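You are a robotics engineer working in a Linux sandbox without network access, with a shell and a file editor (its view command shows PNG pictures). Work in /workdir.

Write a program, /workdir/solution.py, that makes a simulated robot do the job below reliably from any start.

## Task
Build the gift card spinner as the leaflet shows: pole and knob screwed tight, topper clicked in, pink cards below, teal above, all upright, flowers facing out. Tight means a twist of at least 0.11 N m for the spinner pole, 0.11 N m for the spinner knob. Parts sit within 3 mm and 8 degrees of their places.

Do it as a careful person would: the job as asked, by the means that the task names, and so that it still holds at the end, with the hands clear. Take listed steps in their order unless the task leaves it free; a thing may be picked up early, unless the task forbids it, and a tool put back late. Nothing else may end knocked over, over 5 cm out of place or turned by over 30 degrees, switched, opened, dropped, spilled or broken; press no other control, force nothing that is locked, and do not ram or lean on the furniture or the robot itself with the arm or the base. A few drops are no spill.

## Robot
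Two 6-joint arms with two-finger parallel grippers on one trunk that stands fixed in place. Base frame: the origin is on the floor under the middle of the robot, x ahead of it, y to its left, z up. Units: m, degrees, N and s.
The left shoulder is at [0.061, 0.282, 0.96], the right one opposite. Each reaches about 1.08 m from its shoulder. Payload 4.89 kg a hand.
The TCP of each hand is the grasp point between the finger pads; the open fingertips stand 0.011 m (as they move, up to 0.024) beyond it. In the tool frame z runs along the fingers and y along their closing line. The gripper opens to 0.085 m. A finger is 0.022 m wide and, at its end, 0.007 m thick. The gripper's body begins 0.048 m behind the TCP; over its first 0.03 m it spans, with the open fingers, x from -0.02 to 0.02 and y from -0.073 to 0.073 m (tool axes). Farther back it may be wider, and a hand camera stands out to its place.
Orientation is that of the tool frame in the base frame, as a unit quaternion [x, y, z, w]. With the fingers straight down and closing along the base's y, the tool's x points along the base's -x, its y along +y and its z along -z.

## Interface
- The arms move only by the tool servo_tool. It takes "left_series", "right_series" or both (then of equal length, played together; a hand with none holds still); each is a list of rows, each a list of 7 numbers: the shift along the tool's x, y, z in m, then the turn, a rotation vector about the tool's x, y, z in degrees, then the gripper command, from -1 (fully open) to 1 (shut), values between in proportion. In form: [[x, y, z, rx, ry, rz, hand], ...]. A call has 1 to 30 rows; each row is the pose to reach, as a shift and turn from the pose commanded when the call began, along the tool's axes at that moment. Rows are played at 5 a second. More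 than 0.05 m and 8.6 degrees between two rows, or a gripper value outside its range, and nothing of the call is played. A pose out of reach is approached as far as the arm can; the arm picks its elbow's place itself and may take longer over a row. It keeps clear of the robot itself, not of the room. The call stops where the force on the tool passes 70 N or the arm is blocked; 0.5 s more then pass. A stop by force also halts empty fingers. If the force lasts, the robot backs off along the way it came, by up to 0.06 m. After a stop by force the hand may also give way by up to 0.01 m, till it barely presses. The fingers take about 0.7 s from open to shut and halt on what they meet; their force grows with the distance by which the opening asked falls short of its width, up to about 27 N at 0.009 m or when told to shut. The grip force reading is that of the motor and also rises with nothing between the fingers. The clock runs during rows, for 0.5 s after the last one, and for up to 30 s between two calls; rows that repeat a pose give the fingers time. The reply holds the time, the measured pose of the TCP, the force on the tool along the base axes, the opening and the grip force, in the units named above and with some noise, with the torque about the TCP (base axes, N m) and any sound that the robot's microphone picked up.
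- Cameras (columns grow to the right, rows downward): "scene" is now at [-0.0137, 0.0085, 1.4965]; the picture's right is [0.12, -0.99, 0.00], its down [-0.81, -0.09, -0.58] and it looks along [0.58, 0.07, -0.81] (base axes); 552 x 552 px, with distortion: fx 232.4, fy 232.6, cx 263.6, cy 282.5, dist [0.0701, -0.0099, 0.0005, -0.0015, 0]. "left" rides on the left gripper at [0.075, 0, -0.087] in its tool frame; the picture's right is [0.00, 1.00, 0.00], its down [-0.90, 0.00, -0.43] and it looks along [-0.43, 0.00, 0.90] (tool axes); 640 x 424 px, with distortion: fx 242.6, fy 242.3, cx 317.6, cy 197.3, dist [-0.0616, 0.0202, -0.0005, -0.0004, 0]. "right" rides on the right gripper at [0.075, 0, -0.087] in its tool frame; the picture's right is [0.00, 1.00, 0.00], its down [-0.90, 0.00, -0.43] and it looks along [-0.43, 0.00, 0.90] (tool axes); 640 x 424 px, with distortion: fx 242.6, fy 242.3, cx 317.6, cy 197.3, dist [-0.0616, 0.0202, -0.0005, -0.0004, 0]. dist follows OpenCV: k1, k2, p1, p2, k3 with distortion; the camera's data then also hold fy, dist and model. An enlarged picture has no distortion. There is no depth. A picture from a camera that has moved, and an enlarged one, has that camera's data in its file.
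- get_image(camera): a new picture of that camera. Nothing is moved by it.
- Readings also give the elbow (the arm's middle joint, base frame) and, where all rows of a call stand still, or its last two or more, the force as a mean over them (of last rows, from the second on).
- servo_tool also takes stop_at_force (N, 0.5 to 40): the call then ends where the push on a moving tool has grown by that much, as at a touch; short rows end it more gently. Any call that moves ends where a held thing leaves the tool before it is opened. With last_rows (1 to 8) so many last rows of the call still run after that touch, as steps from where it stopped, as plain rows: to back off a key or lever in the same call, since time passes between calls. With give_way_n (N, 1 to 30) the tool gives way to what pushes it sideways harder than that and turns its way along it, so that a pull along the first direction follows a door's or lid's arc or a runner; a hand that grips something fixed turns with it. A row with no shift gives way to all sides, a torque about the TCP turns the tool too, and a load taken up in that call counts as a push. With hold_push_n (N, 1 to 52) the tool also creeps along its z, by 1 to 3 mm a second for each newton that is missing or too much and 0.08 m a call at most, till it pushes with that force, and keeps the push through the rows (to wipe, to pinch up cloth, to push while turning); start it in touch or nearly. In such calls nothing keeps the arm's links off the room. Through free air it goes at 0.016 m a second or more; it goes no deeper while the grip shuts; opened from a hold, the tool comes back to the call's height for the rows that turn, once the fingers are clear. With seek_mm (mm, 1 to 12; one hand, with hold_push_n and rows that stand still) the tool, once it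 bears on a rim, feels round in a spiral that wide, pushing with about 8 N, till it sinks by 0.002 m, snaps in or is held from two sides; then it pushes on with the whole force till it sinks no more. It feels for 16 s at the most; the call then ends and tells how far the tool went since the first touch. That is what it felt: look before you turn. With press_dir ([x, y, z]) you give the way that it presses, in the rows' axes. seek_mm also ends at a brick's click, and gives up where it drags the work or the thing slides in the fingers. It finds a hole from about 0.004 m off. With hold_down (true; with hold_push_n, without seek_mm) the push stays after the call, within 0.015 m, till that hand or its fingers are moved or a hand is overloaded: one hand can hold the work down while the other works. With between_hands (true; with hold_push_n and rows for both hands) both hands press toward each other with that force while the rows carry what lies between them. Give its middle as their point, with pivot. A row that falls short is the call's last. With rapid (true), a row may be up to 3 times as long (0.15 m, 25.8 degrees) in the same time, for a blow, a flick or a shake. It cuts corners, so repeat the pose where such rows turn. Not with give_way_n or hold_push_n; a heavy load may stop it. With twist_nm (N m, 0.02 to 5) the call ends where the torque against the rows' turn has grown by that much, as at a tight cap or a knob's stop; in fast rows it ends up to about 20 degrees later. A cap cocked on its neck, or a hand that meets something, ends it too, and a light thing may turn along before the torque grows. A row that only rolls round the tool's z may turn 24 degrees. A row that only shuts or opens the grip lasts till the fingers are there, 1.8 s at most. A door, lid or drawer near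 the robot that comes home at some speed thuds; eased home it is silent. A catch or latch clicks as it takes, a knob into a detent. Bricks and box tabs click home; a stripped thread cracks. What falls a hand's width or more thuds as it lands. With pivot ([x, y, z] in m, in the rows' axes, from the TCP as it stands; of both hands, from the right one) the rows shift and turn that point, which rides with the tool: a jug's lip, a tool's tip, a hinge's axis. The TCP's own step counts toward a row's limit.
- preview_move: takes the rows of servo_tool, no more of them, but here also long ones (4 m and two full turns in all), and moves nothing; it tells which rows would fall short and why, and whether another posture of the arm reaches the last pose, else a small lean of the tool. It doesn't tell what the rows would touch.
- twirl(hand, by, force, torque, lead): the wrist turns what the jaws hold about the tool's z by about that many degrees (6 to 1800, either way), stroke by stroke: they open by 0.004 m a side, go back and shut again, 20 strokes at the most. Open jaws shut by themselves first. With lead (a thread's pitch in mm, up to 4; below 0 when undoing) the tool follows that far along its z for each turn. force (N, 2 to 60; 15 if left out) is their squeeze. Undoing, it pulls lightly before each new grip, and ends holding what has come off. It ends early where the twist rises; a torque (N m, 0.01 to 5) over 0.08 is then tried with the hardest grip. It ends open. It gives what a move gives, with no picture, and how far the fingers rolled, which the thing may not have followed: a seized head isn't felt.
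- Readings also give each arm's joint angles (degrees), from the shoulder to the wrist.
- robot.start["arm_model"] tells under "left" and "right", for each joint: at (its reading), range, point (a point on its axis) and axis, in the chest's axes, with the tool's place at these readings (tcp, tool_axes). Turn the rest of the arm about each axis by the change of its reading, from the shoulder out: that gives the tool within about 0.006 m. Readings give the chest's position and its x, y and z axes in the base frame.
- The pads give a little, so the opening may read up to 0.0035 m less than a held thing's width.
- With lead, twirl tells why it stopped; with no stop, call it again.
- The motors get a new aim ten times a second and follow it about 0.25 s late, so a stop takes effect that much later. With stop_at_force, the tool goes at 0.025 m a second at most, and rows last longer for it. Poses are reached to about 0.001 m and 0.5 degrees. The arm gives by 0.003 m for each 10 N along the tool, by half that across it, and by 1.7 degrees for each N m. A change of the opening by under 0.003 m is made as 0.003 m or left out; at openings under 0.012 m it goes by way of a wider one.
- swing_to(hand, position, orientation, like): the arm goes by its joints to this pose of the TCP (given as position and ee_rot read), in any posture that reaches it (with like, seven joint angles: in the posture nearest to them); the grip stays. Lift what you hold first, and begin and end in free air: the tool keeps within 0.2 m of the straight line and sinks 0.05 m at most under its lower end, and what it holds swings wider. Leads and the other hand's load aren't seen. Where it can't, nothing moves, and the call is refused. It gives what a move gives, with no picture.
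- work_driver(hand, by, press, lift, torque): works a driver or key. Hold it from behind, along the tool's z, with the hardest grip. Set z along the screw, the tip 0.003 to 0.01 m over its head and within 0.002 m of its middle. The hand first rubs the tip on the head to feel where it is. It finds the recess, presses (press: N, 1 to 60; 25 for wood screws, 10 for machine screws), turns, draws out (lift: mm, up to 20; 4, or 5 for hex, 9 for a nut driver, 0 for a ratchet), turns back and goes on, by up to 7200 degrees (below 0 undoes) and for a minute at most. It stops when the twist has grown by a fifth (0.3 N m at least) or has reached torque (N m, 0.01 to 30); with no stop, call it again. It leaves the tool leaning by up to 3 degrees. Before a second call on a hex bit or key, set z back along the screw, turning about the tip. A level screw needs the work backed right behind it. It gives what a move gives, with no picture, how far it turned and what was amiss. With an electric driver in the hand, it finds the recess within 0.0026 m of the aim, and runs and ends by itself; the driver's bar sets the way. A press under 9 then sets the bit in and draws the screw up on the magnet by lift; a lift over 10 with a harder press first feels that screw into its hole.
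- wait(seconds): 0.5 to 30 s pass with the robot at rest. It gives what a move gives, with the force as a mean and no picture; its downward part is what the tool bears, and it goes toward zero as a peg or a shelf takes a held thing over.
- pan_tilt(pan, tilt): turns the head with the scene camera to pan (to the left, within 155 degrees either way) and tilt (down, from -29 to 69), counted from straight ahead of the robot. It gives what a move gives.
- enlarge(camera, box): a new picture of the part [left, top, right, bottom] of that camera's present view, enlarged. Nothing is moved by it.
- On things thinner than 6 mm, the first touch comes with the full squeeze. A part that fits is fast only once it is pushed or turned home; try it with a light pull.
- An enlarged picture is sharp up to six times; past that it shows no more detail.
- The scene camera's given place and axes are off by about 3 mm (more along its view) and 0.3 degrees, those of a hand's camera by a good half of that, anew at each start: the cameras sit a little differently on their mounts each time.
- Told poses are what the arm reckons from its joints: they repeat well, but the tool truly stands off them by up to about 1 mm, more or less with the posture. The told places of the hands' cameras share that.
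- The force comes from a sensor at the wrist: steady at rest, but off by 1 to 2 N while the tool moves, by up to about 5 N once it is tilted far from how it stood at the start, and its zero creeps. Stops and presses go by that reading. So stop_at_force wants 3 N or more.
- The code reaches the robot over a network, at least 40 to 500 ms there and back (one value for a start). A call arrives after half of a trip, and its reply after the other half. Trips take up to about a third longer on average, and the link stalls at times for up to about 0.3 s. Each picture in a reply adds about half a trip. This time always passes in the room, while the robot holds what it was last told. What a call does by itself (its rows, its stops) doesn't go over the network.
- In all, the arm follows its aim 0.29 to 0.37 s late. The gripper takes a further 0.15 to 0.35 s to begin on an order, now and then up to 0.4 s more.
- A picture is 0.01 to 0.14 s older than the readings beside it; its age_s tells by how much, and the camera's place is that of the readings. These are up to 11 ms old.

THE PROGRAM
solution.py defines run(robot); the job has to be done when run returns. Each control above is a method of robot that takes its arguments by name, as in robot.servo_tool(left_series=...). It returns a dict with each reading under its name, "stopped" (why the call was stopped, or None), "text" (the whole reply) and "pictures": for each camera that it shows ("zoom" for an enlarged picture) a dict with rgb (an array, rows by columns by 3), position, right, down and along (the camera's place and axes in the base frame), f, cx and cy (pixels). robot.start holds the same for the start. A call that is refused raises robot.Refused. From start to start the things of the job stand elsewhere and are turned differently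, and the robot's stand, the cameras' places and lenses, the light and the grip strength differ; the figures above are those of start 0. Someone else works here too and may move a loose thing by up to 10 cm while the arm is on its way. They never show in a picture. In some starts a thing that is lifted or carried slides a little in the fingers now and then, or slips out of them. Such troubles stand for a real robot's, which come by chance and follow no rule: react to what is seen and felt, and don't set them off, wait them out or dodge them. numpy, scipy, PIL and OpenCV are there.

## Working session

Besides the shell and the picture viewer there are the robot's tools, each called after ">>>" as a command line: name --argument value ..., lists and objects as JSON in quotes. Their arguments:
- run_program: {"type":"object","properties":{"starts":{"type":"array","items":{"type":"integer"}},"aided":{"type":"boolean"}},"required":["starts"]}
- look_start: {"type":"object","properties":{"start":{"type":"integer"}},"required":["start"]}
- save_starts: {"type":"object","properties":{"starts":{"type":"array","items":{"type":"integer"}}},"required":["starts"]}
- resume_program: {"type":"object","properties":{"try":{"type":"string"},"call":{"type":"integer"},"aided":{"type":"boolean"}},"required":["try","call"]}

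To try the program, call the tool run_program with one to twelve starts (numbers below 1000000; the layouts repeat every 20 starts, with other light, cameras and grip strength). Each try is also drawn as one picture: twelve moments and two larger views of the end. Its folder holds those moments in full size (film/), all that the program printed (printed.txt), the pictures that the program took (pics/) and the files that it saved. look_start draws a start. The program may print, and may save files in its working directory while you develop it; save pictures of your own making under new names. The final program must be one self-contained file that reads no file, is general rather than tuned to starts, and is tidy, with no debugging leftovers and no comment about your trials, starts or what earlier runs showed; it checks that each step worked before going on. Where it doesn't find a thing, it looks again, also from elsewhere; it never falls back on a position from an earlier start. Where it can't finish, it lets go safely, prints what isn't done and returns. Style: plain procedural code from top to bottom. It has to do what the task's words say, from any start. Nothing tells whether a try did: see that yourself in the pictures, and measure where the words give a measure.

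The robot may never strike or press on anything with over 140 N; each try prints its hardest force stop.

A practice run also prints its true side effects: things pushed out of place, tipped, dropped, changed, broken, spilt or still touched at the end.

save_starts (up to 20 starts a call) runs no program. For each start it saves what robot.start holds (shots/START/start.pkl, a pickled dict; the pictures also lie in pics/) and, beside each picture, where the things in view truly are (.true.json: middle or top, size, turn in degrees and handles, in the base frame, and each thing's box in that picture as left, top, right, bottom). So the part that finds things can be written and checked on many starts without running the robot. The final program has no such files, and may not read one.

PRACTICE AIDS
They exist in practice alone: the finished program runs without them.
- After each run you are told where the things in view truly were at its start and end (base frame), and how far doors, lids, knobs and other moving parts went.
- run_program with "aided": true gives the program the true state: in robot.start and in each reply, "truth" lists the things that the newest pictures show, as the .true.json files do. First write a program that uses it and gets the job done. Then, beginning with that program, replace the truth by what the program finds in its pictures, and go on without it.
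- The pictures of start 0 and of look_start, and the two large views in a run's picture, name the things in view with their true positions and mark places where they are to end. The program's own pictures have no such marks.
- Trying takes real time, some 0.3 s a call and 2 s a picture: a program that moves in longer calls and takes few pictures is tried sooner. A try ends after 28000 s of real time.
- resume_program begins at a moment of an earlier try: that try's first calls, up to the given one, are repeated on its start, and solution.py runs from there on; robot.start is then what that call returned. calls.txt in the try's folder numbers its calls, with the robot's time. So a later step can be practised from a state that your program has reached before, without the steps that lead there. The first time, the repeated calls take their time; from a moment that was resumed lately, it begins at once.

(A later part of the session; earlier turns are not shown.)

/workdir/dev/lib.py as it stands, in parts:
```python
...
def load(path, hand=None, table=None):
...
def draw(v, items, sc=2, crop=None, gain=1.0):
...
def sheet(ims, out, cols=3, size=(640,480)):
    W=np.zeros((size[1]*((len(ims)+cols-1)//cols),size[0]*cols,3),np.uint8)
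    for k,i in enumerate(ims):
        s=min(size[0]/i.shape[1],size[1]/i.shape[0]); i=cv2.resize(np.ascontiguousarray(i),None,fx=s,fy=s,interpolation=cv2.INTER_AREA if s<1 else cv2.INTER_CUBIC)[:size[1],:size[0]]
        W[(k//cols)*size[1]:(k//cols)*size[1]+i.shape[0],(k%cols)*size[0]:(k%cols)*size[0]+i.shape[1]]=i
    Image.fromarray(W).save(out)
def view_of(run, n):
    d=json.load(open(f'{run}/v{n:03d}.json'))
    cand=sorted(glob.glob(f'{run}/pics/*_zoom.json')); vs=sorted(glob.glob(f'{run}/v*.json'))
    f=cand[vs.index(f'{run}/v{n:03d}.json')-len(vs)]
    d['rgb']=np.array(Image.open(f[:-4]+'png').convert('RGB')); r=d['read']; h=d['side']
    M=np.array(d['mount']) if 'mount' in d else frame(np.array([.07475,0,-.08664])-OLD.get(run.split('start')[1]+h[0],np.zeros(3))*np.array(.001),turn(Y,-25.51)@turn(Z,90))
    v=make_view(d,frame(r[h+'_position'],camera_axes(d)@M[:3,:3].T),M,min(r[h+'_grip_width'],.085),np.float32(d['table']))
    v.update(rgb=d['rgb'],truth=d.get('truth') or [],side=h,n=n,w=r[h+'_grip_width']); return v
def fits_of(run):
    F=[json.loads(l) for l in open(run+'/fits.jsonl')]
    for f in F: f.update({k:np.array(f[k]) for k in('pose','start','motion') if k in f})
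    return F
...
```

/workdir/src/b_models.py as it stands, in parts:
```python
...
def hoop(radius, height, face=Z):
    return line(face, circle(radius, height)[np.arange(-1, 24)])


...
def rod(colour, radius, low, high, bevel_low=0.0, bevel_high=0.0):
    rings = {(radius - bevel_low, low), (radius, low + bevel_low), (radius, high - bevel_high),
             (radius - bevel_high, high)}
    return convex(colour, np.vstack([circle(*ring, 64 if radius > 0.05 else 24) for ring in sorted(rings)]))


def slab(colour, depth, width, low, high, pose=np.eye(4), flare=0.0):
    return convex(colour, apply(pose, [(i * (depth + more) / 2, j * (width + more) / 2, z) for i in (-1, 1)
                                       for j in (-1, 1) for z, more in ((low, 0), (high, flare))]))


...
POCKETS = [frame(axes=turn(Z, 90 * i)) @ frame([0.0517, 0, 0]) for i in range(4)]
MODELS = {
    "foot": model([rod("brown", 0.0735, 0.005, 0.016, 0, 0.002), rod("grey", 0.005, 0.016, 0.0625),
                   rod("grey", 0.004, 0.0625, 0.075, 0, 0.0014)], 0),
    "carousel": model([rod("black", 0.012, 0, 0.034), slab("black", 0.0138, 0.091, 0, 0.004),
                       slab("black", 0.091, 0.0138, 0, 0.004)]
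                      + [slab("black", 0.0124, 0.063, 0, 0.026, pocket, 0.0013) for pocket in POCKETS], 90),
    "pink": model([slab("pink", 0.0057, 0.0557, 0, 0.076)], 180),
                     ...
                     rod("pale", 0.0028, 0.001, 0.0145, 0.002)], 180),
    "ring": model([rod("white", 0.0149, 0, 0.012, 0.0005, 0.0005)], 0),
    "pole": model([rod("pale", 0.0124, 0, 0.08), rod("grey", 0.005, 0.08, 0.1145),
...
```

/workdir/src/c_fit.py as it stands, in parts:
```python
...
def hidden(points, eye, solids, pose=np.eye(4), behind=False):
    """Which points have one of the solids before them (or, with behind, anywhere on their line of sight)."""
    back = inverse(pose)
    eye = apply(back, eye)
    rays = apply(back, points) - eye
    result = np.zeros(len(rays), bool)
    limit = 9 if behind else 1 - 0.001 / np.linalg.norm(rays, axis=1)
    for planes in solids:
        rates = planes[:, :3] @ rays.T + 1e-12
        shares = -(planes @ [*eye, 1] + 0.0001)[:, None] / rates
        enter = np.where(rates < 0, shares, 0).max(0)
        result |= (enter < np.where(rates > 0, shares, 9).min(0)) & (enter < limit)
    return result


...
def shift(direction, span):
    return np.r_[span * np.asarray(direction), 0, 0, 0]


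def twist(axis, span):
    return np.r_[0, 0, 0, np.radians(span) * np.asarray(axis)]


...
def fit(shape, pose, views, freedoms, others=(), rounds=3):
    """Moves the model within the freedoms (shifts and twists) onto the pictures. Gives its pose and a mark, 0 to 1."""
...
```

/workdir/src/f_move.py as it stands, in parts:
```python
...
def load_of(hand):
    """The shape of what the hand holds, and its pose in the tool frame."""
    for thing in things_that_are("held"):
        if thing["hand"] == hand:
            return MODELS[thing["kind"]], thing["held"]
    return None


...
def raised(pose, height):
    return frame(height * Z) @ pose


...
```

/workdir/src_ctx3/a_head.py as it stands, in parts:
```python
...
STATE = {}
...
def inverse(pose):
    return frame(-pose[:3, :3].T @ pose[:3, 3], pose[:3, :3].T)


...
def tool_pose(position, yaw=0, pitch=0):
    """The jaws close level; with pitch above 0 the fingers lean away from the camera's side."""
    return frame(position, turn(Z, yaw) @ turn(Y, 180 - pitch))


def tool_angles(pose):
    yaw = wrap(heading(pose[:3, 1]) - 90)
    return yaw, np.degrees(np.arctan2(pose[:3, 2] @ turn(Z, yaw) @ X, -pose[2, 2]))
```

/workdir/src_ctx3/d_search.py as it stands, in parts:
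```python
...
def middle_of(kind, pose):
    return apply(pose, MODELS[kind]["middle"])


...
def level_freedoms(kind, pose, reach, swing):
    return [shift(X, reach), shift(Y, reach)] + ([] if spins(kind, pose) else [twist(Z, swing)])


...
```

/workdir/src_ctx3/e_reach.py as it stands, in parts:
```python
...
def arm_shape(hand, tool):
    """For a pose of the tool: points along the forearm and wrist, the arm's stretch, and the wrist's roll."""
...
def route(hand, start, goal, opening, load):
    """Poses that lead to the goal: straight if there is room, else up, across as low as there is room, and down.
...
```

View /workdir/m.png

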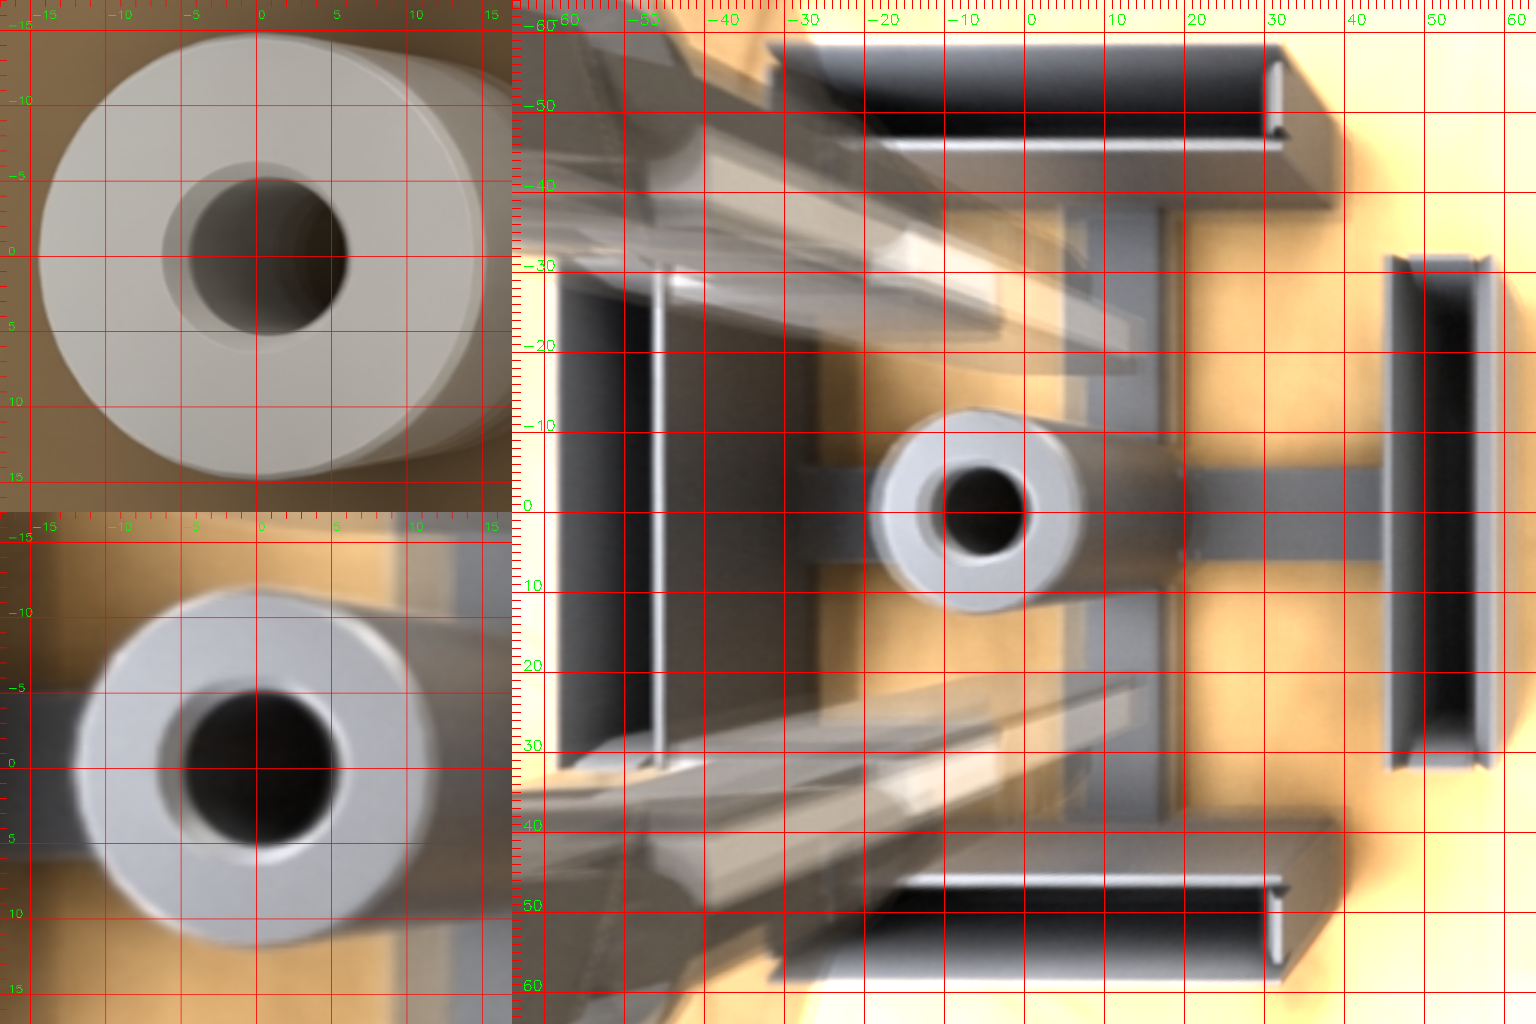

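```bash
cd /workdir && cat > dev/ed.py <<'E'
def sub(p,a,b):
    p='/workdir/'+(p if '/' in p else 'src/'+p); s=open(p).read(); assert s.count(a)>=1,(p,a); open(p,'w').write(s.replace(a,b))
def cut(p,a,b,new=''):
    p='/workdir/'+(p if '/' in p else 'src/'+p); s=open(p).read(); i=s.index(a); j=s.index(b,i) if b else len(s); open(p,'w').write(s[:i]+new+s[j:])
E
python - <<'E'
exec(open('/workdir/dev/ed.py').read())
sub('b_models.py','''slab("black", 0.0124, 0.063, 0, 0.026, pocket, 0.0013) for pocket in POCKETS], 90),''','''slab("black", 0.0124, 0.063, 0, 0.0253, pocket, 0.0013) for pocket in POCKETS], 90,
                      [hoop(0.00525, 0.033), hoop(0.00625, 0.034)]),''')
sub('b_models.py','''rod("white", 0.0149, 0, 0.012, 0.0005, 0.0005)], 0),''','''rod("white", 0.015, 0, 0.012, 0.0006, 0.0006)], 0,
                  [hoop(0.00525, 0.011), hoop(0.00625, 0.012), hoop(0.0147, 0.0117)]),''')
sub('c_fit.py','1 - 0.001 / np.linalg','1 - 0.0015 / np.linalg')
E
cat > dev/t16.py <<'E'
exec(open('/workdir/dev/lib.py').read())
ims=[]
for run in sorted(glob.glob('runs/012_*')):
    F=fits_of(run); prev=None
    for f in F:
        t=f['before'][f['first']]; k=t['kind']
        if t['state']=='held' and prev is not None:
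            v0=view_of(run,prev['views'][0]); p=prev['motion']@np.array(prev['before'][prev['first']]['pose']); prev=None
            p,m0=fit(MODELS[k],p,[v0],level_freedoms(k,p,.004,4),rounds=3)
            held=inverse(v0['tool'])@p; held[1,3]=0
            v=view_of(run,f['views'][0]); T=v['tool']; p=T@held
            sight=middle_of(k,p)-v['pose'][:3,3]; across=np.cross(sight,T[:3,1]); across/=np.linalg.norm(across)
            q1,m1=fit(MODELS[k],p,[v],[shift(across,.001),shift(T[:3,1],.001)])
            q,m=fit(MODELS[k],p,[v],[shift(T[:3,0],.006),shift(T[:3,2],.006),twist(T[:3,1],8)],rounds=4)
            d=lambda q:(T[:3,:3].T@(q-p)[:3,3]*1000).round(1)
            print(run[9:],k,v['n'],'m0 %.2f'%m0,'still',d(q1),'%.2f'%m1,'free',d(q),'%.1fdeg %.2f'%(np.degrees(Rotation.from_matrix((inverse(p)@q)[:3,:3]).magnitude()),m))
            if k=='pole': ims.append(draw(v,[(k,q1)],2,None,1.2)); ims.append(draw(v0,[(k,v0['tool']@held)],2,None,1.2))
        elif t['state']=='loose': prev=f
sheet(ims,'m.png',2,(900,600))
E
python dev/t16.py
```

```text
start0 foot 68 m0 0.70 still [-0.   0.2 -0. ] 0.67 free [-0.1  0.   0.3] 0.3deg 0.67
start0 ring 82 m0 0.53 still [0.  0.2 0. ] 0.48 free [0.  0.  0.1] 0.5deg 0.47
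start10 carousel 100 m0 0.53 still [0.2 0.  0.1] 0.56 free [ 0.6 -0.  -0.2] 0.7deg 0.57
start10 foot 116 m0 0.68 still [0.  0.4 0. ] 0.65 free [-0.2  0.   0.3] 1.2deg 0.61
start10 ring 132 m0 0.64 still [0.1 0.2 0. ] 0.57 free [-0.5 -0.   0.8] 1.5deg 0.57
start10 ring 147 m0 0.59 still [0.  0.3 0. ] 0.58 free [ 0.2 -0.  -0.2] 1.0deg 0.57
start10 ring 168 m0 0.55 still [0.1 0.3 0.1] 0.51 free [-1.2  0.   1.8] 0.9deg 0.58
start10 ring 190 m0 0.52 still [0.1 0.3 0.1] 0.48 free [-1.2  0.   1.8] 1.2deg 0.57
start12 ring 68 m0 0.48 still [0.1 0.  0.1] 0.52 free [0.1 0.  0.1] 1.0deg 0.52
start3 carousel 67 m0 0.54 still [0.1 0.  0.1] 0.58 free [ 0.7 -0.  -0.6] 0.6deg 0.60
start3 foot 81 m0 0.64 still [-0.   0.1 -0. ] 0.59 free [ 0.1 -0.   0.5] 0.1deg 0.61
start7 ring 69 m0 0.51 still [0.1 0.1 0. ] 0.49 free [-0.8  0.   1.1] 0.7deg 0.51
start7 ring 83 m0 0.53 still [0.  0.1 0. ] 0.48 free [-0.3  0.   0.4] 0.2deg 0.49
start7 carousel 104 m0 0.53 still [0.2 0.3 0.1] 0.55 free [ 0.2 -0.   0.1] 0.1deg 0.53
start7 pole 124 m0 0.44 still [0.  1.2 0. ] 0.43 free [-5.2  0.  -2.6] 4.4deg 0.40
start7 pink 149 m0 0.52 still [ 0.2 -0.4  0.1] 0.54 free [-1.   0.   1.5] 0.1deg 0.78
start7 pink 170 m0 0.56 still [1.1 0.3 0.6] 0.56 free [-2.7  0.   1. ] 3.5deg 0.72
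start7 pink 191 m0 0.57 still [-0.2  0.2 -0.1] 0.57 free [-4. -0. -1.] 4.6deg 0.77
start7 pink 210 m0 0.44 still [0.  0.4 0. ] 0.55 free [-0.6  0.   2.3] 0.7deg 0.50
start8 ring 69 m0 0.54 still [-0.1  0.1 -0. ] 0.50 free [-0.1 -0.   0. ] 0.2deg 0.50
```

View /workdir/m.png

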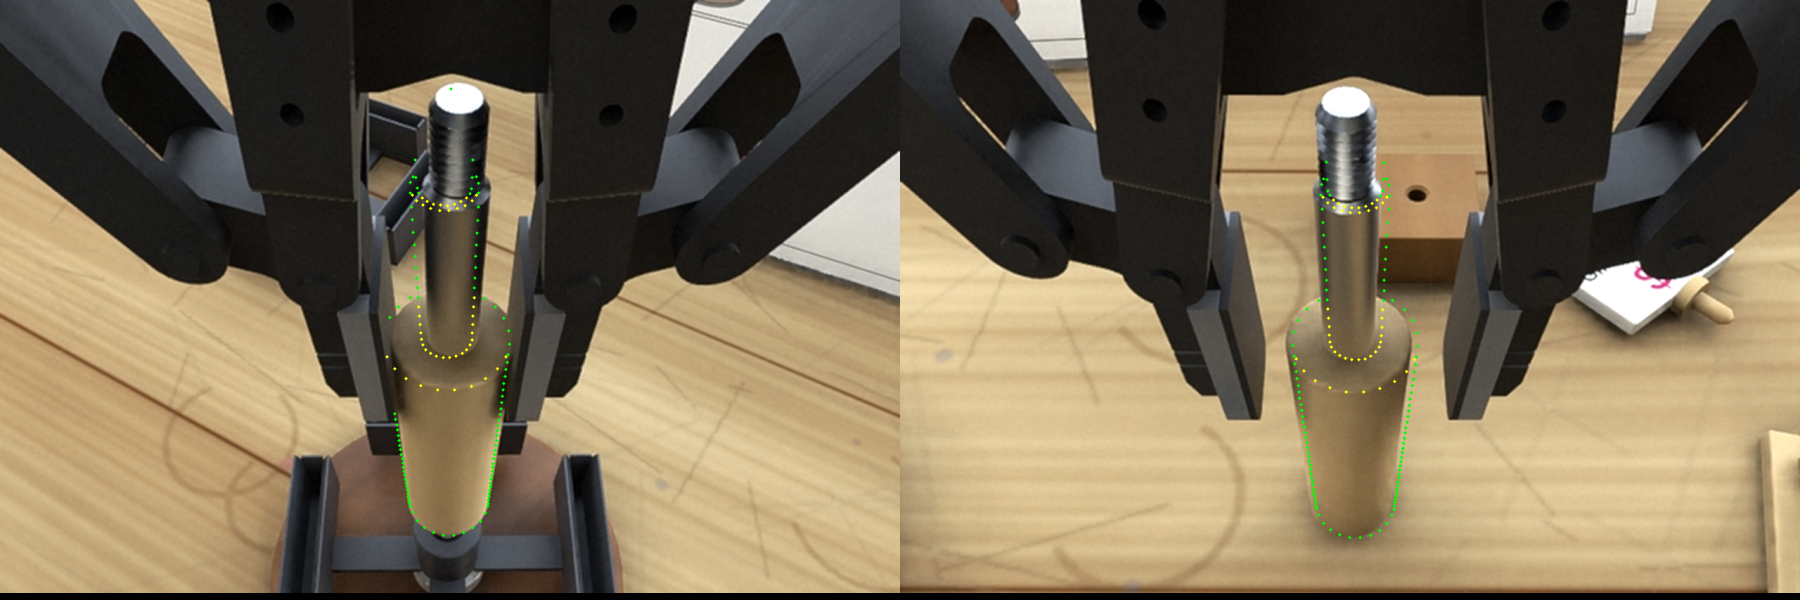

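```bash
cd /workdir/runs/012_start7 && tail -n +131 log.txt | grep -n "23[3-6] " | cut -c1-600; grep -E "^ *23[3-5]" calls.txt | cut -c1-400; sed -n '/grip 0.025/,/CARRY/p' log.txt | cut -c1-260 | grep -v "built" | head -24
```

```text
1:[213 530s]   fit held pink v213 (0.6600 0.0236 0.8071 x121.6 t0.6/146) d [0.4 -0.0 -1.2] 0.7deg mark 0.74 true[-1.7 1.2 1.9] t1
17:[235 575s] TROUBLE <run_path>.Trouble: the right hand fell short of its goal
233 566.5 s servo_tool
234 571.8 s servo_tool
235 575.0 s servo_tool
```

```bash
cd /workdir/runs/012_start7 && tail -n 6 log.txt | cut -c1-500; grep -n "CARRY pole" -A 26 log.txt | cut -c1-250 | grep -v "built"; ls
```

```text
[228 558s]   way round False [1.    0.447 0.047]
[230 563s]   play {'stop_at_force': 5} off [0.0 -0.0 -0.0] F [0.0, 0.4, -0.3] M [-0.07, 0.0, -0.02]
[231 563s]   fit loose pink v231 (0.6732 -0.3926 0.7480 x166.7 t0.0/0) d [-1.0 -0.2 0.0] 0.0deg mark 0.60 true[-1.2 1.6 0.0] t0
[232 564s]   grip 0.0561 26.4 F [-0.3, -0.2, 1.0]
[235 575s] TROUBLE <run_path>.Trouble: the right hand fell short of its goal
[240 590s] END built 5 real 676
51:[113 233s] CARRY pole loose right (0.7201 -0.2327 0.8259 y0.0 p0.0) -> SPINNER (0.6868 -0.0222 0.8889 y30.0 p0.0) cost 1.4
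52-[116 240s]   fit loose pole v116 (0.7201 -0.2324 0.7400 x0.0 t0.0/0) d [0.1 0.3 0.0] 0.0deg mark 0.44 true[-1.1 0.4 -0.5] t0
53-[119 248s]   play {'stop_at_force': 5} off [-0.6 -0.4 -0.2] F [0.0, 0.4, -0.4] M [-0.05, -0.03, 0.02]
54-[120 248s]   fit loose pole v120 (0.7200 -0.2326 0.7400 x0.0 t0.0/0) d [-0.2 -0.2 0.0] 0.0deg mark 0.43 true[-1.0 0.6 -0.5] t0
55-[121 250s]   grip 0.0249 25.8 F [0.2, 0.7, -0.3]
56-[124 256s]   fit held pole v124 (0.6867 -0.0216 0.8211 x30.0 t6.2/33) d [-0.7 0.0 5.6] 6.0deg mark 0.39 true[-7.5 -4.1 5.8] t1
60-[127 259s]   fit held pole v127 (0.6863 -0.0225 0.8285 x30.0 t1.9/-142) d [-0.4 -0.0 -1.5] 1.7deg mark 0.38 true[-6.7 -3.2 4.0] t6
64-[130 264s]    reply servo_tool ["stopped in row 9 (right hand): the force on the tool changed by as much as was asked; the commanded pose now lies on the row's line, as far along as the tool got"] 
65-[130 264s]   play {'stop_at_force': 4} off [0.4 0.4 2.3] F [-0.4, 0.7, -0.5] M [-0.14, -0.01, -0.03]
66-[131 331s]    reply twirl ['fingers rolled: 1060.0', 'strokes: 7'] 
67-[132 390s]    reply twirl ['fingers rolled: 546.0', 'strokes: 6', 'stopped: the twist at the wrist rose to the torque asked for'] 
71-[136 395s]   fit loose pole v136 (0.6877 -0.0225 0.8029 x30.0 t0.0/0) d [0.0 0.0 -0.1] 0.0deg mark 0.64 true[-1.7 1.5 -0.4] t0
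72-[136 395s] CARRY pink loose left (0.5750 0.3076 0.8214 y23.4 p10.0) -> SPINNER (0.7341 0.0031 0.8454 y-151.2 p10.0) cost 2.7
73-[141 408s]   fit loose pink v141 (0.5769 0.3084 0.7480 x-156.5 t0.0/0) d [0.7 0.2 0.0] 0.1deg mark 0.79 true[-0.9 -0.4 0.0] t0
74-[141 408s]   way round False [1.    0.447 0.047]
75-[143 414s]   play {'stop_at_force': 5} off [-0.3 0.2 0.3] F [-0.9, -0.6, 0.3] M [0.1, -0.09, 0.03]
76-[144 414s]   fit loose pink v144 (0.5771 0.3084 0.7480 x-157.4 t0.0/0) d [0.2 0.1 0.0] 0.9deg mark 0.77 true[-1.1 -0.4 0.0] t0
77-[145 415s]   grip 0.0561 25.5 F [-1.1, -0.3, 1.1]
calls.txt
film
film.png
fits.jsonl
log.txt
pics
printed.txt
s031.pkl
s057.pkl
s073.pkl
s091.pkl
s113.pkl
s136.pkl
s159.pkl
s180.pkl
s198.pkl
s223.pkl
solution.py
v003.json
v005.json
v008.json
v010.json
v012.json
v014.json
v016.json
v019.json
v021.json
v023.json
v025.json
v027.json
v029.json
v031.json
v035.json
v037.json
v039.json
v042.json
v044.json
v048.json
v050.json
v052.json
v055.json
v057.json
v062.json
v065.json
v069.json
v076.json
v079.json
v083.json
v084.json
v090.json
v091.json
v097.json
v100.json
v104.json
v105.json
v112.json
v113.json
v116.json
v120.json
v124.json
v125.json
v127.json
v128.json
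v135.json
v136.json
v141.json
v144.json
v149.json
v150.json
v155.json
v156.json
v162.json
v165.json
v170.json
v171.json
v176.json
v177.json
v183.json
v186.json
v191.json
v192.json
v197.json
v198.json
v202.json
v205.json
v210.json
v211.json
v213.json
v214.json
v219.json
v220.json
v228.json
v231.json
```

```bash
cd /workdir && cat > dev/t17.py <<'E'
exec(open('/workdir/dev/lib.py').read())
import pickle
S=pickle.load(open('runs/012_start7/s223.pkl','rb')); STATE.update(S)
print([(t['kind'],t['state'],t['pose'][:3,3].round(3).tolist()) for t in STATE['things'] if t['kind']=='pink'])
t=[t for t in STATE['things'] if t['kind']=='pink' and t['pose'][1,3]<-.3][0]
tool=tool_pose([.6727,-.3923,.8214],-13.1,10); t.update(state='held',hand='right',held=inverse(tool)@t['pose'])
R=route('right',raised(tool,.03),tool_pose([.6603,.0239,.8454+.034],-59.6,10),.056,load_of('right'))
for p in R: print(p[:3,3].round(3),np.round(tool_angles(p)),np.round(arm_shape('right',p)[1:],3))
E
python dev/t17.py | awk 'NR%2==1'; cat runs/012_start7/printed.txt | tail -5
```

```text
[('pink', 'loose', [0.674, -0.393, 0.748]), ('pink', 'built', [0.732, 0.004, 0.772]), ('pink', 'loose', [0.661, 0.022, 0.77]), ('pink', 'loose', [0.629, -0.382, 0.748])]
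[ 0.673 -0.392  0.888] [-13.  10.] [0.483 3.554]
[ 0.673 -0.392  0.94 ] [-13.  10.] [0.502 3.554]
[ 0.673 -0.392  0.993] [-13.  10.] [0.525 3.554]
[ 0.673 -0.392  1.029] [-13.  10.] [0.543 3.554]
[ 0.672 -0.369  1.029] [-16.  10.] [0.545 8.584]
[ 0.67  -0.315  1.029] [-22.  10.] [ 0.553 20.329]
[ 0.668 -0.245  1.029] [-30.  10.] [ 0.572 35.528]
[ 0.666 -0.164  1.029] [-39.  10.] [ 0.604 52.653]
[ 0.664 -0.086  1.029] [-47.  10.] [ 0.643 68.288]
[ 0.662 -0.024  1.029] [-54.  10.] [ 0.68 80.25]
[0.66  0.024 1.029] [-60.  10.] [ 0.711 89.225]
[0.66  0.024 1.016] [-60.  10.] [ 0.705 89.225]
[0.66  0.024 0.978] [-60.  10.] [ 0.69  89.225]
[0.66  0.024 0.931] [-60.  10.] [ 0.674 89.225]
[0.66  0.024 0.893] [-60.  10.] [ 0.663 89.225]
Trying again: the pink is not home: it stands -2 mm over its seat
Trying again: the pink is not home: it stands -2 mm over its seat
Trying again: the pink is not home: it stands -2 mm over its seat
Trying again: the right hand fell short of its goal
Not done: pink, pink, pink, carousel, knob, teal, teal, teal, teal, topper - the right hand fell short of its goal
```

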